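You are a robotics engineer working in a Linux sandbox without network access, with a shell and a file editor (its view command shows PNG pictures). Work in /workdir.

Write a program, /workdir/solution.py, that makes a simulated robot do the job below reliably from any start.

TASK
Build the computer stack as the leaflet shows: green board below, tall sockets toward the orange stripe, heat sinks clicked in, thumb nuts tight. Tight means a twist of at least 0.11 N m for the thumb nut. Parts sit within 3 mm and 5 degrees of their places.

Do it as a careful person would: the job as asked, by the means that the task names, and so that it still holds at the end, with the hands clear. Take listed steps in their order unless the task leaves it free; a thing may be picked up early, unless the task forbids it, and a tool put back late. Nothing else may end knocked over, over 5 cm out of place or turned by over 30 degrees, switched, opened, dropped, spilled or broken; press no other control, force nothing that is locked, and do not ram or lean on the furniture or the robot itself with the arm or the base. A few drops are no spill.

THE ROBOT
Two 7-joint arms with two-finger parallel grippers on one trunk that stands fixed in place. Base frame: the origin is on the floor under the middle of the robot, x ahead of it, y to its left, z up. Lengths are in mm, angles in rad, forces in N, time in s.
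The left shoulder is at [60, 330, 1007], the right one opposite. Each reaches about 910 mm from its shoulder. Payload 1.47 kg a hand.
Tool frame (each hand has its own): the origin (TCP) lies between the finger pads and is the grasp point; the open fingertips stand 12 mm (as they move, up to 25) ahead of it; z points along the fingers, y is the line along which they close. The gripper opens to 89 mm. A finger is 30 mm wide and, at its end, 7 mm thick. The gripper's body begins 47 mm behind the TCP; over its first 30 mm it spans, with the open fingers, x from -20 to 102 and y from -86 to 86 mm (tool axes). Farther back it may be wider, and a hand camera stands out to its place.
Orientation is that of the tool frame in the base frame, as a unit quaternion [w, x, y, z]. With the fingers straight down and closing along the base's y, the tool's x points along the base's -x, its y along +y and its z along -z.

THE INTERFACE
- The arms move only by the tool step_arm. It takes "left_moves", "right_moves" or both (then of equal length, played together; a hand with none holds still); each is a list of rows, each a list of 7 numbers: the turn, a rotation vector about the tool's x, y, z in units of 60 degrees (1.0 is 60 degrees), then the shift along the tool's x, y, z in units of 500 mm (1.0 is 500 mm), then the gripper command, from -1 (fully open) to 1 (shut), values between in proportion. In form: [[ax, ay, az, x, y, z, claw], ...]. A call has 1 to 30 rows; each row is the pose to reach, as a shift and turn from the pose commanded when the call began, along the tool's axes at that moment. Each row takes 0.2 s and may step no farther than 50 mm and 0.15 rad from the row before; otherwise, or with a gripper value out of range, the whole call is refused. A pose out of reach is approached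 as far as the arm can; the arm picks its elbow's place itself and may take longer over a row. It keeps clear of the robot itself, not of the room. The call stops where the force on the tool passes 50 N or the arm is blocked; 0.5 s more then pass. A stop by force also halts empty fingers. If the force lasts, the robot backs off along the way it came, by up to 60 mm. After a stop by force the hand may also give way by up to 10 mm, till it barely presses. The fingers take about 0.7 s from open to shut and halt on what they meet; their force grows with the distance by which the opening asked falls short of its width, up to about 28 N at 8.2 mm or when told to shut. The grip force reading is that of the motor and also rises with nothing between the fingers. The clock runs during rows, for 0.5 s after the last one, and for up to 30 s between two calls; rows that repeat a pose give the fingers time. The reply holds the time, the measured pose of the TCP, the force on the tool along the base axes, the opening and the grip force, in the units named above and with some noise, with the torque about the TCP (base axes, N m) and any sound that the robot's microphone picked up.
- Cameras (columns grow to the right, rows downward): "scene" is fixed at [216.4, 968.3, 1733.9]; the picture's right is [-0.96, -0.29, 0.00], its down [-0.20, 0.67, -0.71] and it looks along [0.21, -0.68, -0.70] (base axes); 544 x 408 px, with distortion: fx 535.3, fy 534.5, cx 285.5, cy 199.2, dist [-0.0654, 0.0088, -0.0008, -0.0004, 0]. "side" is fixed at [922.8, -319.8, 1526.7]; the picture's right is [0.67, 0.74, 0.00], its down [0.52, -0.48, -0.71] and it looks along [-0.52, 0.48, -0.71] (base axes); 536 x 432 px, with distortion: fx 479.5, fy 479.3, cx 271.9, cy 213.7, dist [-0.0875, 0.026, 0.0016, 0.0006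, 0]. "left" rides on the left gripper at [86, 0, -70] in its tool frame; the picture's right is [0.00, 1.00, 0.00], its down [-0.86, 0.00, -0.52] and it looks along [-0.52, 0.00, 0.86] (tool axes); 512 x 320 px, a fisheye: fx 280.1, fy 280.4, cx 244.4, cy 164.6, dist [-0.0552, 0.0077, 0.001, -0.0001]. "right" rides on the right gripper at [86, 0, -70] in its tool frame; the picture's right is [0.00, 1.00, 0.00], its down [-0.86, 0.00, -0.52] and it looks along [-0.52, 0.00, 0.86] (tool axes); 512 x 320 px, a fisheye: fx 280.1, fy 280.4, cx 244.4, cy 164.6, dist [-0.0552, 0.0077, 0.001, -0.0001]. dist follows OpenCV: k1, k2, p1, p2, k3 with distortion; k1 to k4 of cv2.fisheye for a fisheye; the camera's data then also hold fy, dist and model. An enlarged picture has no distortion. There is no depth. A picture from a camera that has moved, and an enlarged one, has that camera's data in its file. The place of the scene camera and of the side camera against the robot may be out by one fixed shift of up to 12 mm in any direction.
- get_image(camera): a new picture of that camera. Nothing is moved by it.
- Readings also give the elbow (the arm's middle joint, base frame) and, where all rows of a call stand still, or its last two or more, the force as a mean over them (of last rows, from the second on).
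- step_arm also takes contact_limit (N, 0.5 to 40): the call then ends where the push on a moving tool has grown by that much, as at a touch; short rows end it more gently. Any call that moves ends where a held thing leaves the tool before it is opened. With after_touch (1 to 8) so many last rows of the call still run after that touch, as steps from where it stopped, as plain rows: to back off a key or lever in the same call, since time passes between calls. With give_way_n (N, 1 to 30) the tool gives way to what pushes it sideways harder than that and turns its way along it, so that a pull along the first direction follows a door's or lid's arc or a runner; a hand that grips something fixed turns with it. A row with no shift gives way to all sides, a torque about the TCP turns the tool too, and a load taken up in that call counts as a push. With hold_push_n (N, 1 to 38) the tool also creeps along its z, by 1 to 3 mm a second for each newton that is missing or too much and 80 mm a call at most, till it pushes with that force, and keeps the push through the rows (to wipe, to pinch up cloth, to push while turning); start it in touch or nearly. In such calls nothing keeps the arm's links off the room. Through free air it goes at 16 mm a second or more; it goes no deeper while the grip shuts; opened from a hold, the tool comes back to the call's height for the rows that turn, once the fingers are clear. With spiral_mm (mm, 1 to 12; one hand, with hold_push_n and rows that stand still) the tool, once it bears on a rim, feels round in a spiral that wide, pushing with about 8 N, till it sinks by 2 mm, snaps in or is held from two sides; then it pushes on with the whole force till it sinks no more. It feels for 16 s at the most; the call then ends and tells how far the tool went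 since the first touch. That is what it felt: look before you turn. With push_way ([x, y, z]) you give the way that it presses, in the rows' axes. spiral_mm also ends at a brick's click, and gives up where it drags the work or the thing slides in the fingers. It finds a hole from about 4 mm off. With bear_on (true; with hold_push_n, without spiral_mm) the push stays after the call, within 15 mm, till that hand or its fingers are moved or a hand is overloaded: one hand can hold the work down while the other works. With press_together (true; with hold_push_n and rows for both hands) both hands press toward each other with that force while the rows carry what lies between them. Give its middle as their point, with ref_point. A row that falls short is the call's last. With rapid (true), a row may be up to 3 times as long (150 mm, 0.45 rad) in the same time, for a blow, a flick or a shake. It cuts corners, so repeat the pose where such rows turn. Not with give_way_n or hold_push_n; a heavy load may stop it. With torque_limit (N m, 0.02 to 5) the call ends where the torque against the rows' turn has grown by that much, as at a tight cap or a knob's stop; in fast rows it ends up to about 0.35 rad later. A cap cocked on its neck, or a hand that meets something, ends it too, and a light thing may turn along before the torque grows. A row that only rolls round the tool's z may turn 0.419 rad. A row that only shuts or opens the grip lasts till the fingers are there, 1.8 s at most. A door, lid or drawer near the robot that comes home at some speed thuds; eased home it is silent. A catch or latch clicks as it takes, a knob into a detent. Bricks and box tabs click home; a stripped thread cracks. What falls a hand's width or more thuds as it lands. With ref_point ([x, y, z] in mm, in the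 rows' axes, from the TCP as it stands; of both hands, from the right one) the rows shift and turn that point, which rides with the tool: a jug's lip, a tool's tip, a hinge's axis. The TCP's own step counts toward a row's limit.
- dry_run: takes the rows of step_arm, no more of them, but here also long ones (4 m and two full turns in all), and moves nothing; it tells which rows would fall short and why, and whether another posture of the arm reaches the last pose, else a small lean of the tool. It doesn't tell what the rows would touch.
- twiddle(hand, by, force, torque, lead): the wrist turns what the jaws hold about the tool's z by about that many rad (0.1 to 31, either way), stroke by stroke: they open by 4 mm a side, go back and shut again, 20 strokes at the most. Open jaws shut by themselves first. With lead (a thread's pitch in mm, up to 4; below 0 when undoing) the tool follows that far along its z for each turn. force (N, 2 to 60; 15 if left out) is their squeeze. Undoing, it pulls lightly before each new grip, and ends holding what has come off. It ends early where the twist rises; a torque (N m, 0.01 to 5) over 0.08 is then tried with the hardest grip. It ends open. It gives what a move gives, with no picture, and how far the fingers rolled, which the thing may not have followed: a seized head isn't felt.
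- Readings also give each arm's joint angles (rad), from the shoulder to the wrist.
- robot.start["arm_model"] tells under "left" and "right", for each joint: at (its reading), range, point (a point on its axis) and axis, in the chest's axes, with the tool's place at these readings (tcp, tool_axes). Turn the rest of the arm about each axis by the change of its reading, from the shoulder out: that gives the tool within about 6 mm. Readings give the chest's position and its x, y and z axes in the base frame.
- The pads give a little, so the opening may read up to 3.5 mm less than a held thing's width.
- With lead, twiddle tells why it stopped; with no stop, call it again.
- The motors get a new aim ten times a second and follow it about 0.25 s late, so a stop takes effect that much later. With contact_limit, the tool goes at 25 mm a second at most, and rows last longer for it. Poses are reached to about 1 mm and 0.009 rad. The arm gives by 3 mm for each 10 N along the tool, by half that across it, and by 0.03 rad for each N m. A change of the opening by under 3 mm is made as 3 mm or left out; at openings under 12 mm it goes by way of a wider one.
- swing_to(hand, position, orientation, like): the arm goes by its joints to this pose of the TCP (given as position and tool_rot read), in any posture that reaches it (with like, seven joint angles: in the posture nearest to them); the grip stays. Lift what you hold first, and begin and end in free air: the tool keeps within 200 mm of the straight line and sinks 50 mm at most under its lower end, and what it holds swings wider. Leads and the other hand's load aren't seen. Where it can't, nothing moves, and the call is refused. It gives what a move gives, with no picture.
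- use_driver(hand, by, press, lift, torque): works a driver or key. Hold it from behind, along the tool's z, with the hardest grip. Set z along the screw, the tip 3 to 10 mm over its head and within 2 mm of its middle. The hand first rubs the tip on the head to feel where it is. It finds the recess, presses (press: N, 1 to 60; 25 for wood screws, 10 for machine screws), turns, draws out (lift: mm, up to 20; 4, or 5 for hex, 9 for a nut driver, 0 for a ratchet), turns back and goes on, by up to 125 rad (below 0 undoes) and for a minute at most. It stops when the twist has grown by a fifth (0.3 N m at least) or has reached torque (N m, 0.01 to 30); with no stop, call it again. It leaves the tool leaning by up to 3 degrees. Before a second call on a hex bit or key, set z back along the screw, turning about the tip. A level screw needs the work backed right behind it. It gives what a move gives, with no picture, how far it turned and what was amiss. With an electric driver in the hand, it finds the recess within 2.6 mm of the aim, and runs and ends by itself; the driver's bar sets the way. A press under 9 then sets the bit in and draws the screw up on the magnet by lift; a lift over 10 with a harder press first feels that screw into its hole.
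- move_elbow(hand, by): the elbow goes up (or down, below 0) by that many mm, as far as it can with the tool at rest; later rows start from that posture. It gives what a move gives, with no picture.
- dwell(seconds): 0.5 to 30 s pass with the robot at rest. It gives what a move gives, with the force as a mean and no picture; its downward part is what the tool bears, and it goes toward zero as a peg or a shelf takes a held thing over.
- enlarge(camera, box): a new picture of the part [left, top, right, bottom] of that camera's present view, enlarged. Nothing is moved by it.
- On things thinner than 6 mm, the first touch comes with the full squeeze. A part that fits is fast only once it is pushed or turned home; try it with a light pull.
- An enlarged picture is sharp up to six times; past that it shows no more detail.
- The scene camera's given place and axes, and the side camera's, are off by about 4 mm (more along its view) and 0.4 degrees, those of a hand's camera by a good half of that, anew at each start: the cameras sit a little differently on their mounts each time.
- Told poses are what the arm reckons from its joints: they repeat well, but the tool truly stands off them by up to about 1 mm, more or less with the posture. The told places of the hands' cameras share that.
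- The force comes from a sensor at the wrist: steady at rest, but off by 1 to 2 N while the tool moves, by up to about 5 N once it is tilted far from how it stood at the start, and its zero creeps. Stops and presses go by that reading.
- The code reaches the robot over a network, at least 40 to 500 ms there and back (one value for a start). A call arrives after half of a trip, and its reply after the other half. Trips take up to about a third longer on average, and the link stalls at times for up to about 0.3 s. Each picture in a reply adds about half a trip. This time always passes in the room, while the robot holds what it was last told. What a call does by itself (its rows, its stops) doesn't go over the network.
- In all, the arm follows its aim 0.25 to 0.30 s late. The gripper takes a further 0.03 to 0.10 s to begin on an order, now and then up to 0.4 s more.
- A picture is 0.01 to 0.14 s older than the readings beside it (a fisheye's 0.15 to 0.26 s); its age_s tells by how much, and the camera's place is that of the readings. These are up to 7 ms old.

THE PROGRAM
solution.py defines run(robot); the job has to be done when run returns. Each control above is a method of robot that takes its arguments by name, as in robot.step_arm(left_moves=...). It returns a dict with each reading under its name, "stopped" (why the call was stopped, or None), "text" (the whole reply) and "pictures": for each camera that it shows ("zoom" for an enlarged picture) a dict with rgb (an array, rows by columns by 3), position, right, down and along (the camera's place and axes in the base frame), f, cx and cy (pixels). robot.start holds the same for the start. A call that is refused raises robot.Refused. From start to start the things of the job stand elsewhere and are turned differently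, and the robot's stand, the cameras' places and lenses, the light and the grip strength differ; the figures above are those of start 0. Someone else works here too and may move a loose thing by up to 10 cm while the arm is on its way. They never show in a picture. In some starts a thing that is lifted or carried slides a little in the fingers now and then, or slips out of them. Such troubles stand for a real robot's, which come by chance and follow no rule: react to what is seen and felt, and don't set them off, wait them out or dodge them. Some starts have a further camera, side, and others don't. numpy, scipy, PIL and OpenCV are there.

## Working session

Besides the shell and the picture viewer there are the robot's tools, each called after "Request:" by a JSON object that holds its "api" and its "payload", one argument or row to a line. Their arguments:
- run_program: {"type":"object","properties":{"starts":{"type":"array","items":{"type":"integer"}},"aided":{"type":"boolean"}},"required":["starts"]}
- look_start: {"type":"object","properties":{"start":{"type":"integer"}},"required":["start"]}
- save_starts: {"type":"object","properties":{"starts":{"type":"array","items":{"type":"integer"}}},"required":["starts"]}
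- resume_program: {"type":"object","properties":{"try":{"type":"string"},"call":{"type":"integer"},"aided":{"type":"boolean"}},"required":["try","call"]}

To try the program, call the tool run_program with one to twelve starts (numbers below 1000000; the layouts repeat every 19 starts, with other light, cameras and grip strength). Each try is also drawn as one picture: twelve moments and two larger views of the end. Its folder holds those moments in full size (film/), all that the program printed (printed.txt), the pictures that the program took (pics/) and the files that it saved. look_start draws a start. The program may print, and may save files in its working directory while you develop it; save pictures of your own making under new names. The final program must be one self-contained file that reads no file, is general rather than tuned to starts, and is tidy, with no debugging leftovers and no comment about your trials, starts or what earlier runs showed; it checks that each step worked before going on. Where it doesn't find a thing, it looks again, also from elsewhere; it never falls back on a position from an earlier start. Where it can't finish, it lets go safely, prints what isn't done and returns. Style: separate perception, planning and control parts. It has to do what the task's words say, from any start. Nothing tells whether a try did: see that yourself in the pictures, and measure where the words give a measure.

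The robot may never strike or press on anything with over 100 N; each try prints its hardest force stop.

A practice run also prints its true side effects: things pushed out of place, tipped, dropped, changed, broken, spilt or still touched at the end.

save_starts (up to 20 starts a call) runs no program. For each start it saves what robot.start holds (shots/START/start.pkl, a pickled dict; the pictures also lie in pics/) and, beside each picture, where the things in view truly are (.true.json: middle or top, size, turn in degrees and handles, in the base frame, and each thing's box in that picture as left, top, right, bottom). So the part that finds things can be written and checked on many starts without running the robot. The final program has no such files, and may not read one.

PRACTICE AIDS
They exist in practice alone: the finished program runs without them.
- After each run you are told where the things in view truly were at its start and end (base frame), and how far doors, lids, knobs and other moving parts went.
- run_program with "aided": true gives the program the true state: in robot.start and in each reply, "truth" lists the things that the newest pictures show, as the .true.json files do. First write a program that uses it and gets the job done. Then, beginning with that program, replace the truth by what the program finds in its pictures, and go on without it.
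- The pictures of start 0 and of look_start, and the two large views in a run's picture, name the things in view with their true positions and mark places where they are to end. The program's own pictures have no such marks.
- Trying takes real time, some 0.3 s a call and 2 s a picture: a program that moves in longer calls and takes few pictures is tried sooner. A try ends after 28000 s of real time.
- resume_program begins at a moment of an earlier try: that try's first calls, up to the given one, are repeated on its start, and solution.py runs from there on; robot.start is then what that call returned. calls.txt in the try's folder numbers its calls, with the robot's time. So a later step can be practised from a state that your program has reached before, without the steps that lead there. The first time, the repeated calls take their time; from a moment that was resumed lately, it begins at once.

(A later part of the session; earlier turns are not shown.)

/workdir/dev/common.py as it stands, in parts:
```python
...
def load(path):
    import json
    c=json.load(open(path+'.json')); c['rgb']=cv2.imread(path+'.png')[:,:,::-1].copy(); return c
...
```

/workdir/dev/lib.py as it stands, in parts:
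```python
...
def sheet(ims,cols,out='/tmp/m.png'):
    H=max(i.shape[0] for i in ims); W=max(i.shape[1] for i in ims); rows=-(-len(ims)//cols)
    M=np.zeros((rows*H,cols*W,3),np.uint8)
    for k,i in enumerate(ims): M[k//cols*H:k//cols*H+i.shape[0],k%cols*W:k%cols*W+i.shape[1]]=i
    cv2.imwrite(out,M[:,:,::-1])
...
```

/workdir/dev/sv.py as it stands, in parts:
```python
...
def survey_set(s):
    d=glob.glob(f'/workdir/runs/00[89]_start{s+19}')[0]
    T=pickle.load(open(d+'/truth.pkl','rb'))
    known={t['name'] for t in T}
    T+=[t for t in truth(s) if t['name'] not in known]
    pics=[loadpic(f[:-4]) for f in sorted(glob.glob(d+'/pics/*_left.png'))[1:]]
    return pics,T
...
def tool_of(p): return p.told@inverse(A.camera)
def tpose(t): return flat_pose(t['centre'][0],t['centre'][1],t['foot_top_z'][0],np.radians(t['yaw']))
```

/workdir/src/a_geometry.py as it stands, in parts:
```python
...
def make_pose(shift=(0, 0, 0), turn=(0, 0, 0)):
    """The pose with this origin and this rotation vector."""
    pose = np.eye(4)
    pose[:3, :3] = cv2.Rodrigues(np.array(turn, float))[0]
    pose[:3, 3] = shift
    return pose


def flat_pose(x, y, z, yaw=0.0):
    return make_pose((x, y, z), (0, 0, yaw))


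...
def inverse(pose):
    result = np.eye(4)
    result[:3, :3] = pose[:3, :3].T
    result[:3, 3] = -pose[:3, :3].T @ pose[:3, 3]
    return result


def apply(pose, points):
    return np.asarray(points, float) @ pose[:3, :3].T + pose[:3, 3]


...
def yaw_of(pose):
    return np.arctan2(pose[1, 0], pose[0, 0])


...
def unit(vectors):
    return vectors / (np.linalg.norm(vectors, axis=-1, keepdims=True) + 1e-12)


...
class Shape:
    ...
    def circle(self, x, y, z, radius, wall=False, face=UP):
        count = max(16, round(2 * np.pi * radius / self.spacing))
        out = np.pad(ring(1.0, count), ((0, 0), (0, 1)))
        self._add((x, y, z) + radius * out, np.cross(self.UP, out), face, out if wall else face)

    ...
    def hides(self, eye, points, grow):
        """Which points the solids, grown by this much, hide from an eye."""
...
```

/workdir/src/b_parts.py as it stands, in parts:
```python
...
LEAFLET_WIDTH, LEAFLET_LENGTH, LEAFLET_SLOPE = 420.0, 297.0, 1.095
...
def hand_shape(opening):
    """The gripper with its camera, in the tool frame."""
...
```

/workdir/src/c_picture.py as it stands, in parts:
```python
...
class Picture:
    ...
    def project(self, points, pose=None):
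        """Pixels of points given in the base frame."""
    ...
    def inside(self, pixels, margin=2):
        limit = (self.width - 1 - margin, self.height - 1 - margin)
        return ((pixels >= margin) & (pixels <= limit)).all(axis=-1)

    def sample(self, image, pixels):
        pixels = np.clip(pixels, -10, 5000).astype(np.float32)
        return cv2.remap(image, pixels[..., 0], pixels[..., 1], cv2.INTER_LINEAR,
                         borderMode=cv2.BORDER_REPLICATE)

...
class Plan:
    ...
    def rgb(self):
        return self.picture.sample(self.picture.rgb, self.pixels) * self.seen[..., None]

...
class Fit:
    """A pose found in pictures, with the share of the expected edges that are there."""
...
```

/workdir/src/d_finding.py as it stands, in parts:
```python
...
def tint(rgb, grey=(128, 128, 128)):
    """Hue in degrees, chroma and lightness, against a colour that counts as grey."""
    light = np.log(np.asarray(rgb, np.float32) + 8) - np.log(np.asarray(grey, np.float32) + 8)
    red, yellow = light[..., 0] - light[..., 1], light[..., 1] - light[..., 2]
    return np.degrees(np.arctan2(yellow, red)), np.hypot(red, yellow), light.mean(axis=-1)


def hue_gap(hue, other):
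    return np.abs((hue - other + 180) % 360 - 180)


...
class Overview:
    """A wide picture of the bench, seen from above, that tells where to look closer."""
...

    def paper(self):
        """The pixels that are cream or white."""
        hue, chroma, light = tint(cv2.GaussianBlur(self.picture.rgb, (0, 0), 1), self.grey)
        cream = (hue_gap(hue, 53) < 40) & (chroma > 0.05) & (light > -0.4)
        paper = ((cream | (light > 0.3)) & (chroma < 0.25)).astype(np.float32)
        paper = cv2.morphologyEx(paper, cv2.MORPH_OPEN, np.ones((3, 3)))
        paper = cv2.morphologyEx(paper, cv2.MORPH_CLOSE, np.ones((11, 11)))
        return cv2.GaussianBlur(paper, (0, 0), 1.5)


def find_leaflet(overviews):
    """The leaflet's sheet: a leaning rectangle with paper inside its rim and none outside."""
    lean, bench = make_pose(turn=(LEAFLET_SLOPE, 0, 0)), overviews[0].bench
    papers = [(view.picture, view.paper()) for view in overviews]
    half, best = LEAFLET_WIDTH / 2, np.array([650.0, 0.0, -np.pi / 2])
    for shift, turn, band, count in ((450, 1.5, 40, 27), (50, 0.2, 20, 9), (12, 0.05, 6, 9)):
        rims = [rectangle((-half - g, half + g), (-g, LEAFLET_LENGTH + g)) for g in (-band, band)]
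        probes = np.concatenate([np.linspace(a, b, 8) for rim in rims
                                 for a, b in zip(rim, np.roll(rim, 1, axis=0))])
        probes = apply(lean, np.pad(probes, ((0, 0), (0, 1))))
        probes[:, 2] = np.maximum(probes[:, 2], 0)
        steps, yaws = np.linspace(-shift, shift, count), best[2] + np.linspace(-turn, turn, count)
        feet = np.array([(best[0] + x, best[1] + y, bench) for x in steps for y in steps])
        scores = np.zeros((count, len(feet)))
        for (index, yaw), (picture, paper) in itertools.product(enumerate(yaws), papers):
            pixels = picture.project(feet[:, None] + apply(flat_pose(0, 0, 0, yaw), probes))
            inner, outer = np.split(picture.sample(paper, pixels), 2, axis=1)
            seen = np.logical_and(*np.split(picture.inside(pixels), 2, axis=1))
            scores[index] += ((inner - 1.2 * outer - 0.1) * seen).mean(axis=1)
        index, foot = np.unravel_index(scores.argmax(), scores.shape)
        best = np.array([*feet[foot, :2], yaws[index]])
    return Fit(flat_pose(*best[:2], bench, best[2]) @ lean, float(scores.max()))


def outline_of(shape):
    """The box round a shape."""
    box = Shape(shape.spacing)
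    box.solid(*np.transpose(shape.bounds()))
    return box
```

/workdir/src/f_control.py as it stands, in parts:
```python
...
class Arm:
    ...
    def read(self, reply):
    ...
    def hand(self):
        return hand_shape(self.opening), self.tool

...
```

```bash
cd /workdir && cat src/e_planning.py src/f_control.py dev/lib.py dev/sv.py dev/log.py dev/e5.py
```

```text
# ======================================================================================
# Planning
# ======================================================================================

def tool_down(x, y, z, heading, lean=0.0):
    """The tool with its fingers down and its camera toward `heading`.

    A positive lean lifts the camera's side of the hand.
    """
    return flat_pose(x, y, z, heading) @ make_pose(turn=(0, -lean, 0)) @ make_pose(turn=(np.pi, 0, 0))


class ArmModel:
    """What an arm can reach and how far its wrist can turn."""

    def __init__(self, start, side):
        model = start["arm_model"][side]
        axes = np.array(start["chest axes"], float)
        points = np.array(model["point"]) @ axes + start["chest position"]
        tcp = np.array(model["tcp"]) @ axes + start["chest position"]
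        forward = np.array(model["tool_axes"][2]) @ axes
        self.shoulder = points[1]
        self.length = np.linalg.norm(np.diff(points[[1, 3, 5]], axis=0), axis=1).sum()
        self.hand_length = (tcp - points[5]) @ forward
        self.hand_offset = np.linalg.norm(np.cross(tcp - points[5], forward))
        self.roll_sign = np.sign(np.array(model["axis"][6]) @ axes @ forward)
        self.roll_limit = model["range"][6][1]

    def spare_reach(self, tool):
        """How much farther the arm could stretch at this pose."""
        wrist = tool[:3, 3] - self.hand_length * tool[:3, 2] - self.shoulder
        along = wrist @ tool[:3, 2]
        across = np.linalg.norm(wrist - along * tool[:3, 2]) - self.hand_offset
        return self.length - np.hypot(along, across)

    def roll(self, tool):
        """The last joint's angle at this pose, with the elbow straight above the arm's line."""
        wrist = tool[:3, 3] - self.hand_length * tool[:3, 2] - self.shoulder
        forearm = unit(wrist * (1, 1, 0)) * 0.9 - (0, 0, 0.3)
        local = forearm @ tool[:3, :3]
        return -self.roll_sign * np.arctan2(local[1], local[0])

    def path(self, tool, joints, target, stride):
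        """Poses along the straight line; the roll goes round the way that is not barred."""
        step = inverse(tool) @ target
        axis = np.cross((0, 0, 1), step[:3, 2])
        swing = unit(axis) * np.arctan2(np.linalg.norm(axis), step[2, 2])
        twist = yaw_of(make_pose(turn=-swing) @ step)
        if abs(twist) > 0.3:
            end = self.roll(target) + wrap(joints[6] - self.roll(tool)) * 0.5
            wanted = self.roll_sign * (end - joints[6])
            twist += 2 * np.pi * np.round((wanted - twist) / (2 * np.pi))
        count = int(max(np.linalg.norm(step[:3, 3]) / stride,
                        np.hypot(np.linalg.norm(swing), twist) / 0.14)) + 1
        return [tool @ make_pose(step[:3, 3] * share, swing * share)
                @ make_pose(turn=(0, 0, twist * share))
                for share in np.arange(1, count + 1) / count]


# ======================================================================================
# Control: one arm with its gripper and camera
# ======================================================================================

class Trouble(Exception):
    """A step did not work."""


class Arm:
    def __init__(self, robot, side):
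        self.robot, self.side = robot, side
        self.claw = -1.0
        self.read(robot.start)
        self.model = ArmModel(robot.start, side)
        self.lens = Picture(robot.start["pictures"][side])
        self.camera = inverse(self.tool) @ self.lens.told
        self.mount = np.eye(4)
        self.calibrated = False

    def read(self, reply):
        w, x, y, z = reply[f"{self.side}_tool_rot"]
        self.tool = make_pose(reply[f"{self.side}_position"],
                              Rotation.from_quat([x, y, z, w]).as_rotvec())
        self.opening = reply[f"{self.side}_width"]
        self.force = np.array(reply[f"{self.side}_ft_force"])
        self.torque = np.array(reply[f"{self.side}_torque"])
        self.joints = np.array(reply[f"{self.side}_joint angles"])
        self.reply = reply
        return reply

    def call(self, control, **arguments):
        return self.read(getattr(self.robot, control)(**arguments))

    def play(self, poses, **options):
        """Runs through poses given in the base frame; tells why it stopped, if it did."""
        steps = [inverse(self.tool) @ pose for pose in poses]
        rows = [[*(turn_of(step) / (np.pi / 3)), *(step[:3, 3] / 500), self.claw] for step in steps]
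        moves = {f"{self.side}_moves": np.array(rows).tolist()}
        stop = self.call("step_arm", **moves, **options)["stopped"]
        LOG(self, 'play', len(rows), options, stop)
        return stop

    def move(self, target, stride=35.0, **options):
        """Goes in a straight line, turning the way that the wrist allows."""
        poses = self.model.path(self.tool, self.joints, target, stride)
        for first in range(0, len(poses), 18):
            chunk = poses[first:first + 18]
            if first + 18 >= len(poses) and not options:
                chunk = chunk + [target]
            stop = self.play(chunk, **options)
            if stop:
                return stop
        return None

    def settle(self, target, points=((0, 0, 0),), tolerance=0.4, tries=5):
        """Corrects the pose until these points of the tool are in place, seen from above."""
        for _ in range(tries):
            error = apply(self.tool, points) - apply(target, points)
            if np.linalg.norm(error[:, :2], axis=1).max() < tolerance and abs(error[0, 2]) < 1:
                return
            self.move(target)

    def open_to(self, opening):
        self.claw = float(np.clip(1 - 2 * opening / FULL_OPENING, -1, 1))
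        self.play([self.tool] * 2)

    def shut(self):
        self.claw = 1.0
        self.play([self.tool] * 3)

    def hand(self):
        return hand_shape(self.opening), self.tool

    def look(self):
        return Picture(self.robot.get_image(camera=self.side)["pictures"][self.side], self.mount)

    def look_at(self, points):
        """An enlarged picture that holds these points, as far as they are in view."""
        pixels = self.lens.project(points, self.tool @ self.camera @ self.mount)
        return enlarged(self.robot, self.side, self.lens, pixels, self.mount)


def enlarged(robot, camera, lens, pixels, mount=np.eye(4)):
    size = np.array([lens.width, lens.height])
    low = np.clip(np.floor(pixels.min(axis=0)), 0, size - 40)
    high = np.clip(np.ceil(pixels.max(axis=0)), low + 40, size)
    reply = robot.enlarge(camera=camera, box=[int(v) for v in (*low, *high)])
    return Picture(reply["pictures"]["zoom"], mount)


import glob, pickle, json, os
for _f in sorted(glob.glob('/workdir/src/*.py')):
    exec(compile(open(_f).read(),_f,'exec'))
np.set_printoptions(precision=2,suppress=True,linewidth=160)
def loadpic(path,mount=np.eye(4)):
    c=json.load(open(path+'.json')); c['rgb']=cv2.imread(path+'.png')[:,:,::-1].copy(); return Picture(c,mount)
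def draw(pic,items,hiders=(),scale=1.5,text=None):
    im=cv2.resize(pic.rgb,None,fx=scale,fy=scale,interpolation=cv2.INTER_CUBIC)
    for shape,pose in items:
        p,t=visible_edges(pic,shape,pose,hiders)
        for u,v in (pic.project(apply(pose,p))+0.5)*scale-0.5:
            if abs(u)<4000 and abs(v)<4000: cv2.circle(im,(int(u*16),int(v*16)),12,(255,0,255),-1,cv2.LINE_AA,4)
    if text: cv2.putText(im,text,(4,14),0,0.5,(255,255,0),1)
    return im
def sheet(ims,cols,out='/tmp/m.png'):
    H=max(i.shape[0] for i in ims); W=max(i.shape[1] for i in ims); rows=-(-len(ims)//cols)
    M=np.zeros((rows*H,cols*W,3),np.uint8)
    for k,i in enumerate(ims): M[k//cols*H:k//cols*H+i.shape[0],k%cols*W:k%cols*W+i.shape[1]]=i
    cv2.imwrite(out,M[:,:,::-1])
def pp(pose): return '%s %s'%(pose[:3,3],np.degrees(Rotation.from_matrix(pose[:3,:3]).as_euler('xyz')))
def truth(s):
    th={}
    for f in sorted(glob.glob(f'/workdir/shots/{s%19}/pics/*.true.json')):
        for t in json.load(open(f))['things']: th[(t['name'],tuple(t['centre']))]=t
    return list(th.values())
exec(open('/workdir/dev/lib.py').read())
def survey_set(s):
    d=glob.glob(f'/workdir/runs/00[89]_start{s+19}')[0]
    T=pickle.load(open(d+'/truth.pkl','rb'))
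    known={t['name'] for t in T}
    T+=[t for t in truth(s) if t['name'] not in known]
    pics=[loadpic(f[:-4]) for f in sorted(glob.glob(d+'/pics/*_left.png'))[1:]]
    return pics,T
st=pickle.load(open('/workdir/shots/0/start.pkl','rb'))
class Rb: start=st
A=Arm(Rb,'left')
def tool_of(p): return p.told@inverse(A.camera)
def tpose(t): return flat_pose(t['centre'][0],t['centre'][1],t['foot_top_z'][0],np.radians(t['yaw']))
np.set_printoptions(precision=2,suppress=True,linewidth=200)
def pp(pose): return '%s %s'%(pose[:3,3],np.degrees(Rotation.from_matrix(pose[:3,:3]).as_euler('xyz')))
VERBOSE=True
def LOG(arm,what,n,opt,stop):
    if VERBOSE and (opt or stop):
        r=arm.reply
        extra={k:v for k,v in r.items() if not k.startswith(('left_','right_','chest','left joints','right joints')) and k not in('text','truth','pictures','stopped','t')}
        print('    ',r['t'],arm.side,what,n,opt,'z',arm.tool[:3,3],'F',arm.force,'T',arm.torque,'w',arm.opening,(stop or '')[:110],extra)
def run(robot):
    L,R=Arm(robot,'left'),Arm(robot,'right')
    base=flat_pose(432,106,740,np.radians(138))
    R.move(tool_down(350,-400,1050,np.pi/2))
    def calibrate(arm):
        pics=[]
        az=np.arctan2(*(base[:2,3]-arm.model.shoulder[:2])[::-1])
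        for h,z,off,lean in ((2.2,860,10,0),(0,860,10,0),(-2.2,860,10,0),(-1.1,930,-60,-0.1),(1.1,860,-10,0.4)):
            h+=az
            t=tool_down(432-off*np.cos(h),106-off*np.sin(h),z,h,lean)
            arm.move(t); print('roll',arm.joints[6],arm.model.roll(t),gap(arm.tool,t))
            pics.append(arm.look_at(apply(base,BASE.corners(5))))
        f=fit_pose(pics,BASE,base,[3,3,2,.003,.003,.03],reach=4,mount_slack=[3,3,3,.006,.006,.006])
        print(pp(f.pose),f.score,pp(f.mount)); arm.mount=f.mount
    calibrate(L)
    FL=[2,2,1,.004,.004,.03]
    def find(arm,shape,pose,hiders=(),slack=FL,name=''):
        p=arm.look_at(apply(pose,shape.corners(5)))
        f=fit_pose([p],shape,pose,slack,[arm.hand(),*hiders],reach=2); print('find',name,pp(f.pose),round(f.score,2)); return f.pose
    def level(p): return flat_pose(*p[:3,3],yaw_of(p))
    def up(arm,z=880): t=arm.tool.copy(); t[2,3]=max(z,t[2,3]); arm.move(t)
    def over(arm,t,z=880): up(arm,z); u=t.copy(); u[2,3]=z; arm.move(u); arm.move(t)
    def pick(arm,shape,pose,G,w,rnd=False):
        arm.open_to(w+12); over(arm,raised(pose@G,40))
        sl=[2,2,1,.002,.002,1e-4] if rnd else FL
        pose=level(find(arm,shape,pose,slack=sl))
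        arm.move(pose@G,stride=10,contact_limit=5); arm.settle(pose@G)
        pose=find(arm,shape,pose,slack=sl)
        f0=arm.force; arm.shut(); print('shut',arm.opening,arm.reply[arm.side+'_grasp_force'],arm.force-f0)
        held=inverse(arm.tool)@pose; print('held',pp(held))
        arm.move(raised(arm.tool,40),stride=8); print('lifted',arm.force)
        held=find(arm,shape,arm.tool@held,slack=[1,1,1,.02,.02,1e-4 if rnd else .02]); held=inverse(arm.tool)@held; print('held',pp(held))
        return held
    def place(arm,shape,held,seat_in_base,entry,placed,pts,rnd=False):
        nonlocal base
        over(arm,raised(base@seat_in_base,entry+25)@inverse(held))
        held=inverse(arm.tool)@find(arm,shape,arm.tool@held,slack=[1,1,1,.02,.02,1e-4 if rnd else .02]); print('held',pp(held))
        base=level(find(arm,BASE,base,[(shape,arm.tool@held)]+[(s,base@p) for s,p in placed],name='base'))
        seat=base@seat_in_base
        t=raised(seat,entry+2)@inverse(held); arm.move(t,stride=10); arm.settle(t,apply(held,pts))
        print('at entry',pp(inverse(seat)@arm.tool@held))
        arm.move(raised(seat,-2)@inverse(held),stride=2,contact_limit=6)
        print('down',pp(inverse(seat)@arm.tool@held))
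        return seat
    def grasp(z,heading,w): return tool_down(0,0,z+fingertip(w),heading)
    placed=[]
    def board(pose,z):
        G=grasp(-3,np.pi,58)
        held=pick(L,BOARD,pose,G,58)
        s=flat_pose(0,0,z)
        seat=place(L,BOARD,held,s,STUD_TOP-z,placed,[(*p,0) for p in STUDS])
        L.open_to(70); L.move(raised(L.tool,60),stride=15)
        b=find(L,BOARD,seat); print('board in base',pp(inverse(base)@b)); placed.append((BOARD,s)); return b
    def sink(pose,z,head):
        G=grasp(8,head,28)
        held=pick(L,SINK,pose,G,28)
        s=flat_pose(0,0,z+DIE_TOP,np.pi-head)
        seat=place(L,SINK,held,s,FRAME_TOP-DIE_TOP,placed,[(14,14,0),(-14,-14,0)])
        for F in (10,18,26):
            L.play([L.tool]*8,hold_push_n=F); print('push',pp(inverse(seat)@L.tool@held))
        L.move(raised(L.tool,7)); print(L.force)
        L.open_to(38); L.move(raised(L.tool,60),stride=15)
        b=find(L,SINK,seat,slack=[1,1,3,.03,.03,.03]); print('sink in base',pp(inverse(base)@b)); placed.append((SINK,s))
    board(flat_pose(387,251,757,np.radians(-92)),STANDOFF_TOP)
    sink(flat_pose(512,-11,740,np.radians(131)),STANDOFF_TOP,-np.pi/2)
    for xy,st in zip(((434,-23),(390,-31),(347,-38),(304,-46)),STUDS):
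        G=grasp(19,np.radians(10),11)
        held=pick(L,SLEEVE,flat_pose(*xy,748),G,11,True)
        s=flat_pose(*st,STANDOFF_TOP+BOARD_TOP,np.radians(-138))
        seat=place(L,SLEEVE,held,s,STUD_TOP-s[2,3],placed,[(0,0,0)],True)
        L.open_to(21); L.move(raised(L.tool,50),stride=15); placed.append((SLEEVE,s))
    Z=STANDOFF_TOP+BOARD_TOP+SLEEVE_HEIGHT
    board(flat_pose(487,248,757,np.radians(-92)),Z)
    sink(flat_pose(638,115,740,np.radians(-76)),Z,np.pi)
    for xy,st in zip(((442,-69),(398,-76)),STUDS):
        G=grasp(17,np.radians(10),19)
        held=pick(L,NUT,flat_pose(*xy,748),G,19,True)
        s=flat_pose(*st,Z+BOARD_TOP,np.radians(-138))
        seat=place(L,NUT,held,s,STUD_TOP-s[2,3],placed,[(0,0,0)],True)
        o=L.call('twiddle',hand='left',by=6.28,lead=0.8,torque=0.15); print(o['text'])
        print('nut',pp(inverse(seat)@L.tool@held))
        find(L,NUT,raised(seat,5),slack=[.5,.5,5,.01,.01,1e-4])
        for k in range(3):
            o=L.call('twiddle',hand='left',by=31,lead=0.8,torque=0.15); LOG(L,'twiddle',0,1,o['stopped'])
            print('nut',pp(inverse(seat)@L.tool@held),L.joints[6])
            find(L,NUT,L.tool@held,slack=[1,1,3,.01,.01,1e-4])
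            if o['stopped']: break
        L.open_to(29); L.move(raised(L.tool,50),stride=15); placed.append((NUT,s))
        find(L,BASE,base,[(s,base@p) for s,p in placed],name='base')
```

View /workdir/start0/pics/000_scene.png

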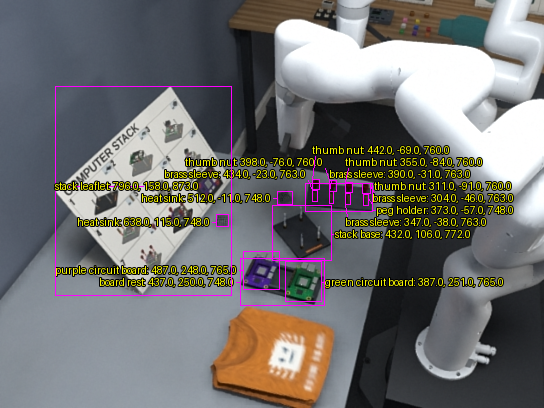

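```bash
cd /workdir && cat dev/mont.py dev/r7.py && cat > /tmp/a.py <<'E'
exec(open('/workdir/dev/sv.py').read())
ims=[]
for s in (0,4,9,12):
    pics,T=survey_set(s)
    ims+=[p.rgb for p in pics]
sheet(ims,3)
for t in survey_set(0)[1]: print({k:t[k] for k in t if k not in('box',)})
E
python3 /tmp/a.py
```

```text
import sys, cv2, numpy as np
def mont(files, out, cols=3, rot=False, size=None):
    ims=[cv2.imread(f) for f in files]
    if rot: ims=[cv2.rotate(i,cv2.ROTATE_180) for i in ims]
    if size: ims=[cv2.resize(i,None,fx=size/max(i.shape[:2]),fy=size/max(i.shape[:2]),interpolation=cv2.INTER_AREA if size<512 else cv2.INTER_CUBIC) for i in ims]
    H=max(i.shape[0] for i in ims); W=max(i.shape[1] for i in ims)
    n=len(ims); rows=-(-n//cols)
    M=np.zeros((rows*H,cols*W,3),np.uint8)
    for k,i in enumerate(ims):
        i=i.copy(); cv2.putText(i,files[k].split('/')[-1][:-4],(4,14),0,0.5,(0,255,255),1)
        M[k//cols*H:k//cols*H+i.shape[0],k%cols*W:k%cols*W+i.shape[1]]=i
    cv2.imwrite(out,M)
if __name__=='__main__':
    import argparse
    a=argparse.ArgumentParser(); a.add_argument('f',nargs='+'); a.add_argument('-c',type=int,default=3); a.add_argument('-r',action='store_true'); a.add_argument('-s',type=int); a.add_argument('-o',default='/tmp/m.png')
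    a=a.parse_args(); mont(a.f,a.o,a.c,a.r,a.s)
exec(open('/workdir/dev/lib.py').read())
import re
files=sorted(glob.glob('/workdir/runs/007_start0/pics/*_zoom.png'))
M0=pickle.load(open('/workdir/dev/M0.pkl','rb'))
finds=[l for l in open('/workdir/runs/007_start0/printed.txt') if l.startswith('find')]
kinds='board board board board base board sink sink sink sink base sink'.split()+'sleeve sleeve sleeve sleeve base'.split()*4+'board board board board base board sink sink sink sink base sink'.split()+'nut nut nut nut base nut nut nut base nut nut nut nut base nut nut base'.split()
SH=dict(board=BOARD,base=BASE,sink=SINK,sleeve=SLEEVE,nut=NUT)
S=[]
for f,l,k in zip(files[5:],finds,kinds):
    v=[float(x) for x in re.findall(r'-?\d+\.?\d*',l)]
    P=np.eye(4); P[:3,3]=v[:3]; P[:3,:3]=Rotation.from_euler('xyz',v[3:6],degrees=True).as_matrix()
    S.append((f[:-4],k,P))
st=pickle.load(open('/workdir/shots/0/start.pkl','rb'))
class Rb: start=st
A=Arm(Rb,'left')
def tool_of(p): return p.told@inverse(A.camera)
{'name': 'stack base', 'centre': [432.0, 106.0, 772.0], 'size': [124.0, 92.0, 65.0], 'yaw': 138.0, 'tilt': 0, 'foot_top_z': [740.0, 805.0]}
{'name': 'green circuit board', 'centre': [387.0, 251.0, 765.0], 'size': [89.0, 58.0, 16.0], 'yaw': -92.0, 'tilt': 0, 'foot_top_z': [757.0, 773.0]}
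{'name': 'purple circuit board', 'centre': [487.0, 248.0, 765.0], 'size': [89.0, 58.0, 16.0], 'yaw': -92.0, 'tilt': 0, 'foot_top_z': [757.0, 773.0]}
{'name': 'brass sleeve', 'centre': [304.0, -46.0, 763.0], 'size': [11.0, 11.0, 30.0], 'yaw': -80.0, 'tilt': 0, 'foot_top_z': [748.0, 778.0]}
{'name': 'brass sleeve', 'centre': [347.0, -38.0, 763.0], 'size': [11.0, 11.0, 30.0], 'yaw': -80.0, 'tilt': 0, 'foot_top_z': [748.0, 778.0]}
{'name': 'brass sleeve', 'centre': [390.0, -31.0, 763.0], 'size': [11.0, 11.0, 30.0], 'yaw': -80.0, 'tilt': 0, 'foot_top_z': [748.0, 778.0]}
{'name': 'brass sleeve', 'centre': [434.0, -23.0, 763.0], 'size': [11.0, 11.0, 30.0], 'yaw': -80.0, 'tilt': 0, 'foot_top_z': [748.0, 778.0]}
{'name': 'heat sink', 'centre': [512.0, -11.0, 748.0], 'size': [28.0, 28.0, 16.0], 'yaw': 131.0, 'tilt': 0, 'foot_top_z': [740.0, 756.0]}
{'name': 'heat sink', 'centre': [638.0, 115.0, 748.0], 'size': [28.0, 28.0, 16.0], 'yaw': -76.0, 'tilt': 0, 'foot_top_z': [740.0, 756.0]}
{'name': 'thumb nut', 'centre': [311.0, -91.0, 760.0], 'size': [19.0, 19.0, 24.0], 'yaw': 100.0, 'tilt': 0, 'foot_top_z': [748.0, 772.0]}
{'name': 'thumb nut', 'centre': [355.0, -84.0, 760.0], 'size': [19.0, 19.0, 24.0], 'yaw': 100.0, 'tilt': 0, 'foot_top_z': [748.0, 772.0]}
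{'name': 'thumb nut', 'centre': [398.0, -76.0, 760.0], 'size': [19.0, 19.0, 24.0], 'yaw': 100.0, 'tilt': 0, 'foot_top_z': [748.0, 772.0]}
{'name': 'thumb nut', 'centre': [442.0, -69.0, 760.0], 'size': [19.0, 19.0, 24.0], 'yaw': 100.0, 'tilt': 0, 'foot_top_z': [748.0, 772.0]}
{'name': 'board rest', 'centre': [437.0, 250.0, 748.0], 'size': [80.0, 176.0, 17.0], 'yaw': -92.0, 'tilt': 0, 'foot_top_z': [740.0, 757.0]}
{'name': 'peg holder', 'centre': [373.0, -57.0, 748.0], 'size': [84.0, 172.0, 16.0], 'yaw': -80.0, 'tilt': 0, 'foot_top_z': [740.0, 756.0]}
{'name': 'folded orange t-shirt', 'centre': [395.0, 445.0, 771.0], 'size': [189.0, 229.0, 21.0], 'yaw': -89.0, 'tilt': 0, 'foot_top_z': [761.0, 782.0]}
{'name': 'stack leaflet', 'centre': [796.0, 158.0, 873.0], 'size': [420.0, 193.0, 265.0], 'yaw': -97.0, 'tilt': 0, 'foot_top_z': [740.0, 1005.0]}
```

View /tmp/m.png

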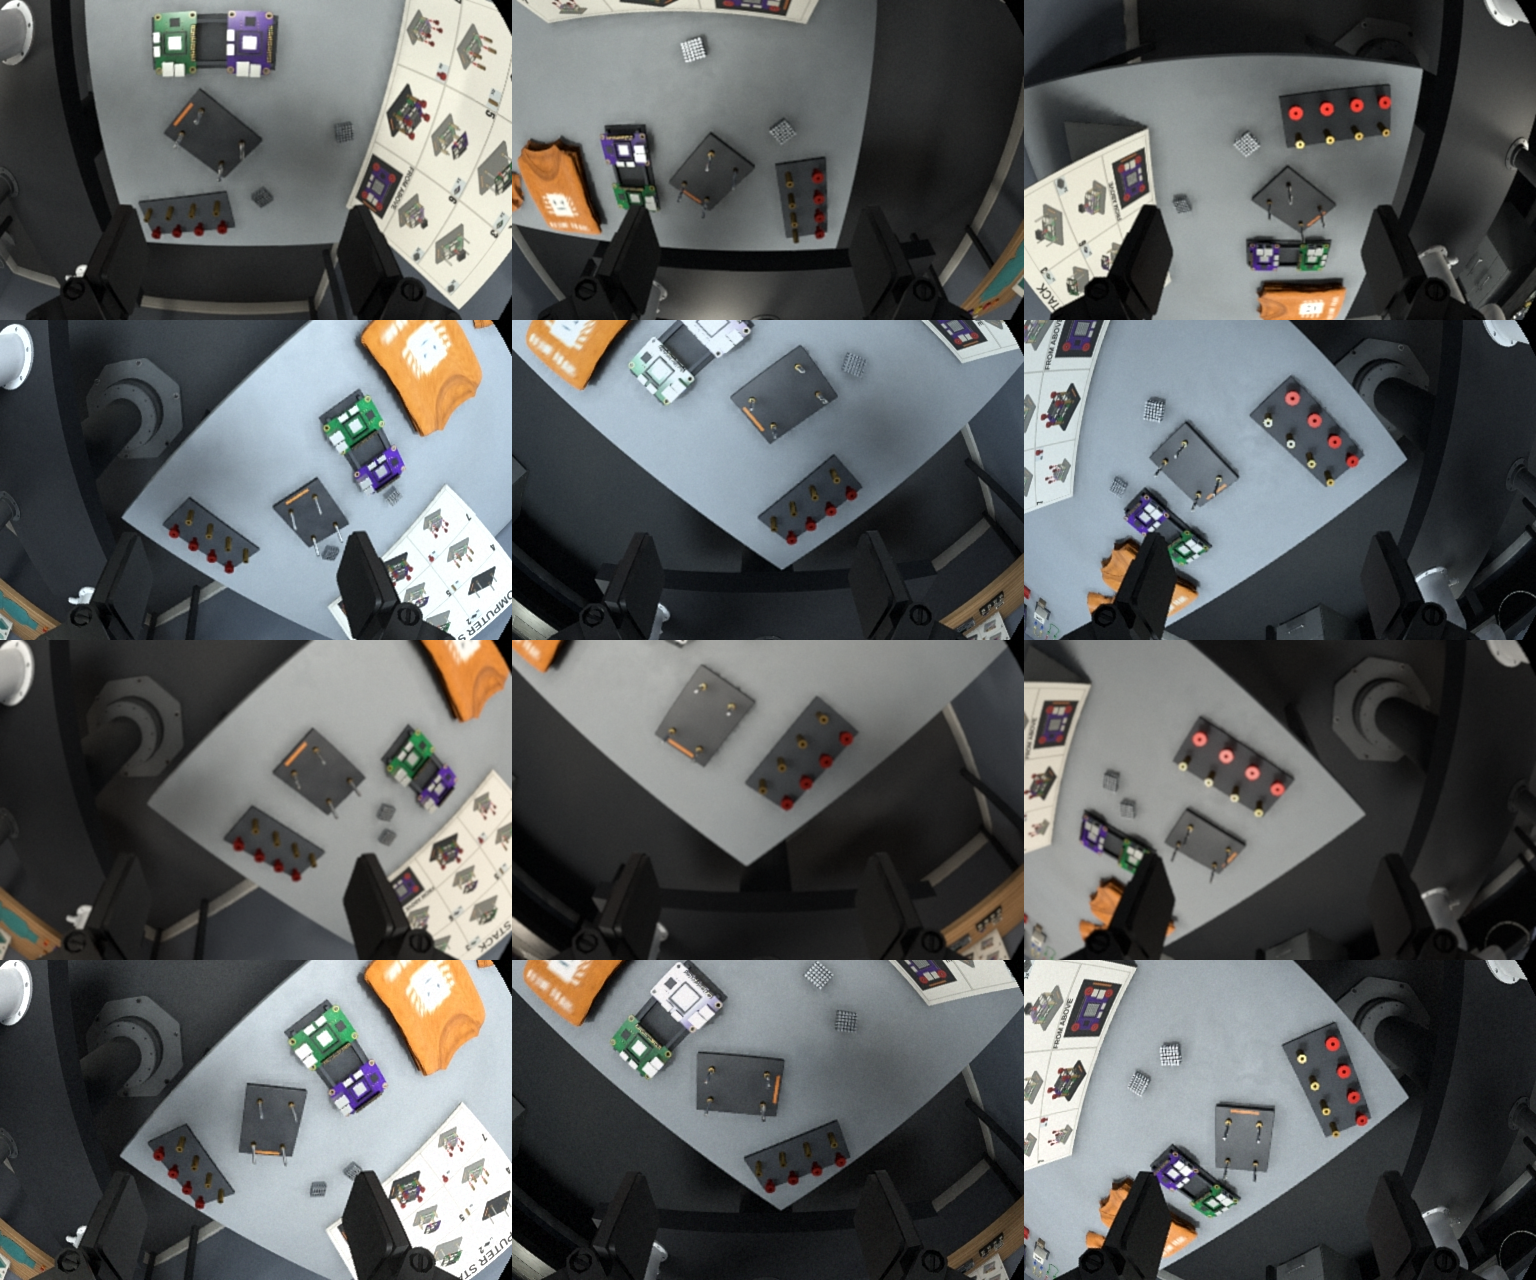

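```bash
cd /workdir && python3 - <<'E'
import re
s=open('src/d_finding.py').read()
a=s.index('    def paper(self):'); b=s.index('def outline_of')
new='''    def paper(self):
        """Lines of sight, each with 1 where it meets cream or white and -1 where it does not."""
        hue, chroma, light = tint(cv2.GaussianBlur(self.picture.rgb, (0, 0), 1), self.grey)
        cream = (hue_gap(hue, 53) < 40) & (chroma > 0.05) & (light > -0.4)
        paper = ((cream | (light > 0.3)) & (chroma < 0.25)).astype(np.float32)
        paper = cv2.morphologyEx(paper, cv2.MORPH_OPEN, np.ones((3, 3)))
        paper = cv2.morphologyEx(paper, cv2.MORPH_CLOSE, np.ones((11, 11)))
        across, down = np.meshgrid(np.arange(-1, 1, 0.02), np.arange(-0.6, 0.6, 0.02))
        sights = np.stack([np.tan(across), np.tan(down) / np.cos(across), np.ones_like(down)], -1)
        points = apply(self.picture.pose, 400 * unit(sights.reshape(-1, 3)))
        pixels, (hand, tool), eye = self.picture.project(points), self.hand, self.picture.eye
        keep = self.picture.inside(pixels)
        keep &= ~hand.hides(apply(inverse(tool), eye), apply(inverse(tool), points), 3)
        return points[keep] - eye, 2 * self.picture.sample(paper, pixels[keep][None])[0] - 1


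def find_leaflet(overviews):
    """The pose at which the leaning sheet covers most paper and least else in the pictures."""
    lean, bench = make_pose(turn=(LEAFLET_SLOPE, 0, 0)), overviews[0].bench
    sights, votes = zip(*(view.paper() for view in overviews))
    eyes = np.concatenate([np.tile(v.picture.eye, (len(s), 1)) for v, s in zip(overviews, sights)])
    sights, votes = np.concatenate(sights), np.concatenate(votes)
    middle = flat_pose(*eyes.mean(axis=0)[:2], bench, -np.pi / 2)
    best = Fit(middle, 0.0)
    for turn, shift, count, thin in ((1.5, 500, 41, 7), (0.15, 40, 13, 2), (0.03, 8, 7, 1)):
        middle, cell = best.pose, 6.0
        for yaw, back in itertools.product(np.linspace(-turn, turn, count),
                                           np.linspace(-shift, shift, count)):
            foot = middle @ flat_pose(0, 0, 0, yaw) @ flat_pose(0, back, 0)
            eye = apply(inverse(foot @ lean), eyes[::thin])
            sight = sights[::thin] @ (foot @ lean)[:3, :3]
            met = eye - sight * eye[:, 2:] / np.minimum(sight[:, 2:], -1e-6)
            on = (eye[:, 2] > 0) & (met[:, 1] > 0) & (met[:, 1] < LEAFLET_LENGTH)
            columns = np.clip(met[on, 0] / cell + 200, 0, 400).astype(int)
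            sums = np.convolve(np.bincount(columns, votes[::thin][on], 401)[1:-1],
                               np.ones(round(LEAFLET_WIDTH / cell)), "same") * thin / len(votes)
            if sums.max() > best.score or best.pose is middle:
                along = (np.flatnonzero(sums == sums.max()).mean() - 199) * cell
                best = Fit(foot @ flat_pose(along, 0, 0), float(sums.max()))
    return Fit(best.pose @ lean, best.score)


'''
open('src/d_finding.py','w').write(s[:a]+new+s[b:])
E
cat > /tmp/a.py <<'E'
exec(open('/workdir/dev/sv.py').read())
import time
for s in range(19):
    pics,T=survey_set(s)
    t=[t for t in T if 'leaflet' in t['name']][0]
    tp=tpose(t)@flat_pose(0,-96.5,0)
    ov=[Overview(p,740,(hand_shape(88.8),tool_of(p))) for p in pics]
    out=[]
    for sub in ([0],[1],[2],[0,2],[0,1,2]):
        t0=time.time(); f=find_leaflet([ov[i] for i in sub]); d=inverse(tp)@f.pose
        out.append('%5.0f %4.0f %5.1f %.2f |'%(d[0,3],d[1,3],np.degrees(yaw_of(d)),f.score))
    print('%2d'%s,*out,'%.2f'%(time.time()-t0))
E
python3 /tmp/a.py
```

```text
 0    -4    2  -1.9 0.21 |    -2    2  -0.7 0.02 |     2   13  -4.7 0.07 |     5    1  -1.0 0.14 |     3    2  -0.7 0.10 | 0.24
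 1    -4    2   0.1 0.16 |     4    0   0.4 0.03 |     0   -1  -0.4 0.16 |    -4    1  -0.1 0.16 |    -3    2  -0.1 0.11 | 0.23
 2     2    3  -1.0 0.24 |    -3   -1  -0.7 0.10 |     0    5  -1.3 0.09 |     1    4  -0.2 0.16 |     5    0   0.4 0.14 | 0.24
 3    11    4   3.2 0.14 |     7    2   1.2 0.03 |   -34  396 -76.2 0.00 |  -111  136 -75.0 0.06 |   -40    1  -4.8 0.05 | 0.23
 4    -3    2   0.4 0.06 |     5  -15   5.8 0.01 |    -2   -4   0.9 0.05 |    -2   -1   0.6 0.06 |    -0   -2   0.9 0.04 | 0.23
 5    -3    4   1.0 0.24 |    34   23   9.9 0.10 |     1    4   0.5 0.14 |    -2    4   1.0 0.19 |    -4    1  -0.1 0.16 | 0.24
 6     3   -1   0.4 0.23 |    -5    1  -0.1 0.11 |     2    5   0.4 0.12 |     2    1   1.0 0.17 |    -0   -0   0.4 0.15 | 0.24
 7    -1   -4  -0.1 0.23 |    -0   -3  -0.1 0.08 |    -2    7  -1.3 0.11 |    -2    3  -0.7 0.17 |    -1   -1   0.5 0.14 | 0.24
 8    16    8   3.4 0.24 |    -1   -1  -0.3 0.12 |     1    3  -0.3 0.08 |     1    3  -0.3 0.16 |    -1    1  -0.3 0.15 | 0.25
 9    -7    6  -0.5 0.07 |  -341 -549 -59.3 0.00 |     2   -0   0.3 0.03 |     2    1  -1.1 0.05 |     1   -1   0.3 0.03 | 0.25
10     4    2   0.0 0.10 |     2   -4   1.2 0.10 |   157  211 100.3 0.15 |     1    1  -0.3 0.13 |     0   -1  -0.3 0.12 | 0.25
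11     1    3   0.4 0.23 |    -2    2   0.4 0.09 |    -1    6   1.0 0.11 |    -0    5   1.0 0.17 |    -3    3   0.4 0.14 | 0.24
12     1    5  -0.1 0.07 |     7  -11   4.8 0.02 |    -3    2   0.2 0.08 |    -2    4  -0.1 0.07 |    -2    4  -0.7 0.05 | 0.24
13    -2    4   0.6 0.17 |   130 -763  98.8 0.00 |     0    3   0.6 0.10 |     1    3  -0.0 0.13 |     0    4  -0.6 0.09 | 0.23
14    -5    1  -0.9 0.20 |   341  111  34.6 0.00 |    -1   15  -1.8 0.08 |     3    2  -0.0 0.14 |    -1    2  -0.6 0.10 | 0.23
15    -6    2  -0.9 0.20 |    -0   -0  -0.3 0.02 |     2    6  -2.0 0.07 |     5    2  -0.9 0.13 |     4   -0  -0.3 0.09 | 0.24
16    -2   -1  -1.4 0.22 |    -1   -3  -0.8 0.07 |    -1    0  -0.6 0.11 |     1    0  -0.3 0.16 |     3   -1  -0.6 0.13 | 0.24
17     3   -1  -0.3 0.19 |    82 -846  92.8 0.00 |    -4    6  -0.6 0.09 |     4    1   1.4 0.14 |     2    1   1.4 0.09 | 0.24
18    -3    5   0.7 0.17 |     3    3   1.9 0.01 |     3   -2   1.6 0.10 |     0    3   0.2 0.14 |     0    2   0.4 0.09 | 0.24
```

```bash
cd /workdir && cat > /tmp/a.py <<'E'
exec(open('/workdir/dev/sv.py').read())
ims=[]
for s in (3,):
    pics,T=survey_set(s)
    ims+=[p.rgb for p in pics]
    for p in pics:
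        o=Overview(p,740,(hand_shape(88.8),tool_of(p))); print(o.grey)
        sg,v=o.paper(); im=p.rgb.copy()
        for (u,w),k in zip(p.project(p.eye+sg),v):
            if k>0: cv2.circle(im,(int(u),int(w)),1,(255,0,0),-1)
        ims.append(im)
sheet(ims,3)
E
python3 /tmp/a.py
```

```text
[156. 158. 160.]
[179. 181. 182.]
[205. 208. 209.]
```

View /tmp/m.png

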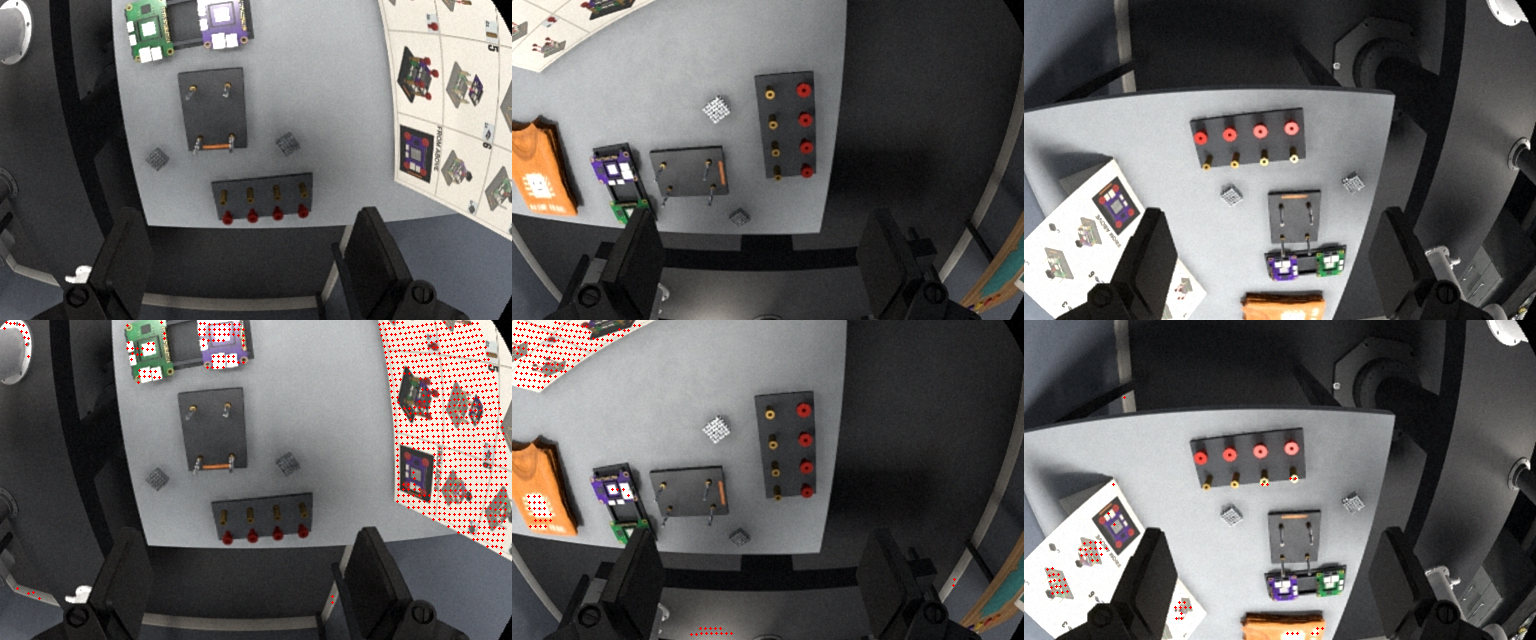

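```bash
cd /workdir && python3 - <<'E'
s=open('src/d_finding.py').read()
s=s.replace('''        hue, chroma, light = tint(cv2.GaussianBlur(self.picture.rgb, (0, 0), 1), self.grey)
''','''        rgb = cv2.GaussianBlur(self.picture.rgb, (0, 0), 1)
        hue, chroma, light = tint(rgb, self.grey)
''').replace('''        paper = ((cream | (light > 0.3)) & (chroma < 0.25)).astype(np.float32)
''','''        white = (light > 0.3) | (rgb.min(axis=2) > 248)
        paper = ((cream | white) & (chroma < 0.25)).astype(np.float32)
''')
open('src/d_finding.py','w').write(s)
E
cat > /tmp/a.py <<'E'
exec(open('/workdir/dev/sv.py').read())
import time
for s in range(19):
    pics,T=survey_set(s)
    t=[t for t in T if 'leaflet' in t['name']][0]
    tp=tpose(t)@flat_pose(0,-96.5,0)
    ov=[Overview(p,740,(hand_shape(88.8),tool_of(p))) for p in pics]
    out=[]
    for sub in ([0],[0,2],[0,1,2]):
        t0=time.time(); f=find_leaflet([ov[i] for i in sub]); d=inverse(tp)@f.pose
        out.append('%5.0f %4.0f %5.1f %.2f |'%(d[0,3],d[1,3],np.degrees(yaw_of(d)),f.score))
    b=[t for t in T if 'base' in t['name']][0]
    print('%2d'%s,*out,b['centre'][:2],b['yaw'],'leaf',t['centre'][:2],t['yaw'],[x['name'] for x in T if not any(k in x['name'] for k in('board','base','sleeve','nut','sink','leaflet','holder','t-shirt'))])
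E
python3 /tmp/a.py; ls runs/008_start19 runs/008_start19/pics; cat runs/008_start19/printed.txt | head -20; python3 -c "
import pickle
s=pickle.load(open('/workdir/shots/0/start.pkl','rb'))
print(s.keys()); print(s['arm_model']['left'])"
```

```text
 0    -4    2  -1.9 0.21 |     5    1  -1.0 0.14 |     3    2  -0.7 0.10 | [432.0, 106.0] 138.0 leaf [796.0, 158.0] -97.0 []
 1    -4    2   0.1 0.16 |    -4    1  -0.1 0.16 |    -3    2  -0.1 0.11 | [538.0, 2.0] -122.0 leaf [766.0, 17.0] -89.0 []
 2     2    3  -1.0 0.24 |     1    4  -0.2 0.16 |     5    0   0.4 0.14 | [456.0, 59.0] -21.0 leaf [739.0, 132.0] -97.0 []
 3    11    4   3.2 0.14 |    -2    5   0.0 0.09 |    -3    2   0.6 0.07 | [435.0, 144.0] -87.0 leaf [796.0, 246.0] -74.0 []
 4    -3    2   0.4 0.06 |    -2   -1   0.6 0.06 |    -0   -2   0.9 0.04 | [601.0, -10.0] 128.0 leaf [876.0, -179.0] -119.0 []
 5    -3    4   1.0 0.24 |    -2    4   1.0 0.19 |    -4    1  -0.1 0.16 | [427.0, 32.0] 26.0 leaf [730.0, 93.0] -77.0 []
 6     3   -1   0.4 0.23 |     2    1   1.0 0.17 |    -0   -0   0.4 0.15 | [327.0, 29.0] -158.0 leaf [732.0, 101.0] -91.0 []
 7    -1   -4  -0.1 0.23 |    -2    3  -0.7 0.17 |    -1   -1   0.5 0.14 | [433.0, 99.0] -40.0 leaf [753.0, 104.0] -77.0 []
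 8    16    8   3.4 0.24 |     1    3  -0.3 0.16 |    -1    1  -0.3 0.15 | [335.0, 100.0] 111.0 leaf [728.0, 149.0] -94.0 []
 9    -7    6  -0.5 0.07 |     2    1  -1.1 0.05 |     1   -1   0.3 0.03 | [597.0, 108.0] 142.0 leaf [965.0, -84.0] -127.0 []
10     4    2   0.0 0.10 |     1    1  -0.3 0.13 |     0   -1  -0.3 0.12 | [535.0, 43.0] -128.0 leaf [776.0, -80.0] -135.0 []
11     1    3   0.4 0.23 |    -0    5   1.0 0.17 |    -3    3   0.4 0.14 | [387.0, 100.0] 88.0 leaf [746.0, 114.0] -89.0 []
12     1    5  -0.1 0.07 |    -2    4  -0.1 0.07 |    -2    4  -0.7 0.05 | [522.0, 56.0] -96.0 leaf [869.0, -123.0] -126.0 []
13    -2    4   0.6 0.17 |     1    3  -0.0 0.13 |     0    4  -0.6 0.09 | [430.0, 59.0] -134.0 leaf [822.0, 76.0] -98.0 []
14    -5    1  -0.9 0.20 |     3    2  -0.0 0.14 |    -1    2  -0.6 0.10 | [374.0, 101.0] 35.0 leaf [812.0, 124.0] -102.0 []
15    -6    2  -0.9 0.20 |     5    2  -0.9 0.13 |     4   -0  -0.3 0.09 | [557.0, 140.0] 145.0 leaf [806.0, 166.0] -94.0 []
16    -2   -1  -1.4 0.22 |     1    0  -0.3 0.16 |     3   -1  -0.6 0.13 | [343.0, 111.0] -90.0 leaf [760.0, 103.0] -84.0 []
17     3   -1  -0.3 0.19 |     4    1   1.4 0.14 |     2    1   1.4 0.09 | [437.0, 42.0] 74.0 leaf [815.0, 101.0] -94.0 []
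18    -3    5   0.7 0.17 |     0    3   0.2 0.14 |     0    2   0.4 0.09 | [575.0, 61.0] 122.0 leaf [810.0, 63.0] -83.0 []
runs/008_start19:
calls.txt
film
film.png
pics
printed.txt
solution.py
truth.pkl

runs/008_start19/pics:
000_left.json
000_left.png
000_right.json
000_right.png
000_scene.json
000_scene.png
000_side.json
000_side.png
007_left.json
007_left.png
008_zoom.json
008_zoom.png
009_zoom.json
009_zoom.png
011_left.json
011_left.png
014_left.json
014_left.png
015_zoom.json
015_zoom.png
016_zoom.json
016_zoom.png
park [-0.05 -0.66 -0.27  2.33 -0.16  1.46  1.33] [-79.0, -337.0, 1269.9] 1.144452387980331
(np.float64(0.6480740698407662), np.float64(0.004472803943606287)) 1.868 1.8707136516150678
(np.float64(0.9273618495496183), np.float64(0.001999999333333733)) 0.565 0.5068872104843932
(np.float64(0.5196152422708245), np.float64(0.0020003014014519263)) -0.618 -0.7511700623435544
dict_keys(['stopped', 'text', 't', 'left_position', 'left_tool_rot', 'left_ft_force', 'left_torque', 'left_width', 'left_grasp_force', 'left_joint angles', 'left_elbow', 'right_position', 'right_tool_rot', 'right_ft_force', 'right_torque', 'right_width', 'right_grasp_force', 'right_joint angles', 'right_elbow', 'chest position', 'chest axes', 'pictures', 'arm_model'])
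{'at': [0.97494, -0.18483, -0.46251, 2.04221, -0.08657, 1.26746, -2.59565], 'range': [[-3.05433, 3.05433], [-2.02458, 2.05949], [-3.05433, 3.05433], [-0.05236, 3.15905], [-3.05433, 3.05433], [-1.65806, 3.10669], [-3.05433, 3.05433]], 'point': [[60.0, 330.0, 0.0], [60.0, 330.0, 0.0], [29.8, 374.6, 288.0], [75.1, 349.5, 296.6], [377.7, 173.8, 267.6], [377.7, 173.8, 267.6], [442.6, 134.5, 170.5]], 'axis': [[0.0, 0.0, -1.0], [0.8276, 0.5613, 0.0], [0.1031, -0.1521, -0.983], [0.4944, 0.8653, -0.082], [-0.8157, 0.4945, 0.3], [0.5185, 0.8551, 0.0005], [0.0008, -0.001, 1.0]], 'slides': [False, False, False, False, False, False, False], 'tcp': [442.5, 134.6, 20.7], 'tool_axes': [[-1.0, -0.0008, 0.0008], [-0.0008, 1.0, 0.001], [-0.0008, 0.001, -1.0]]}
```

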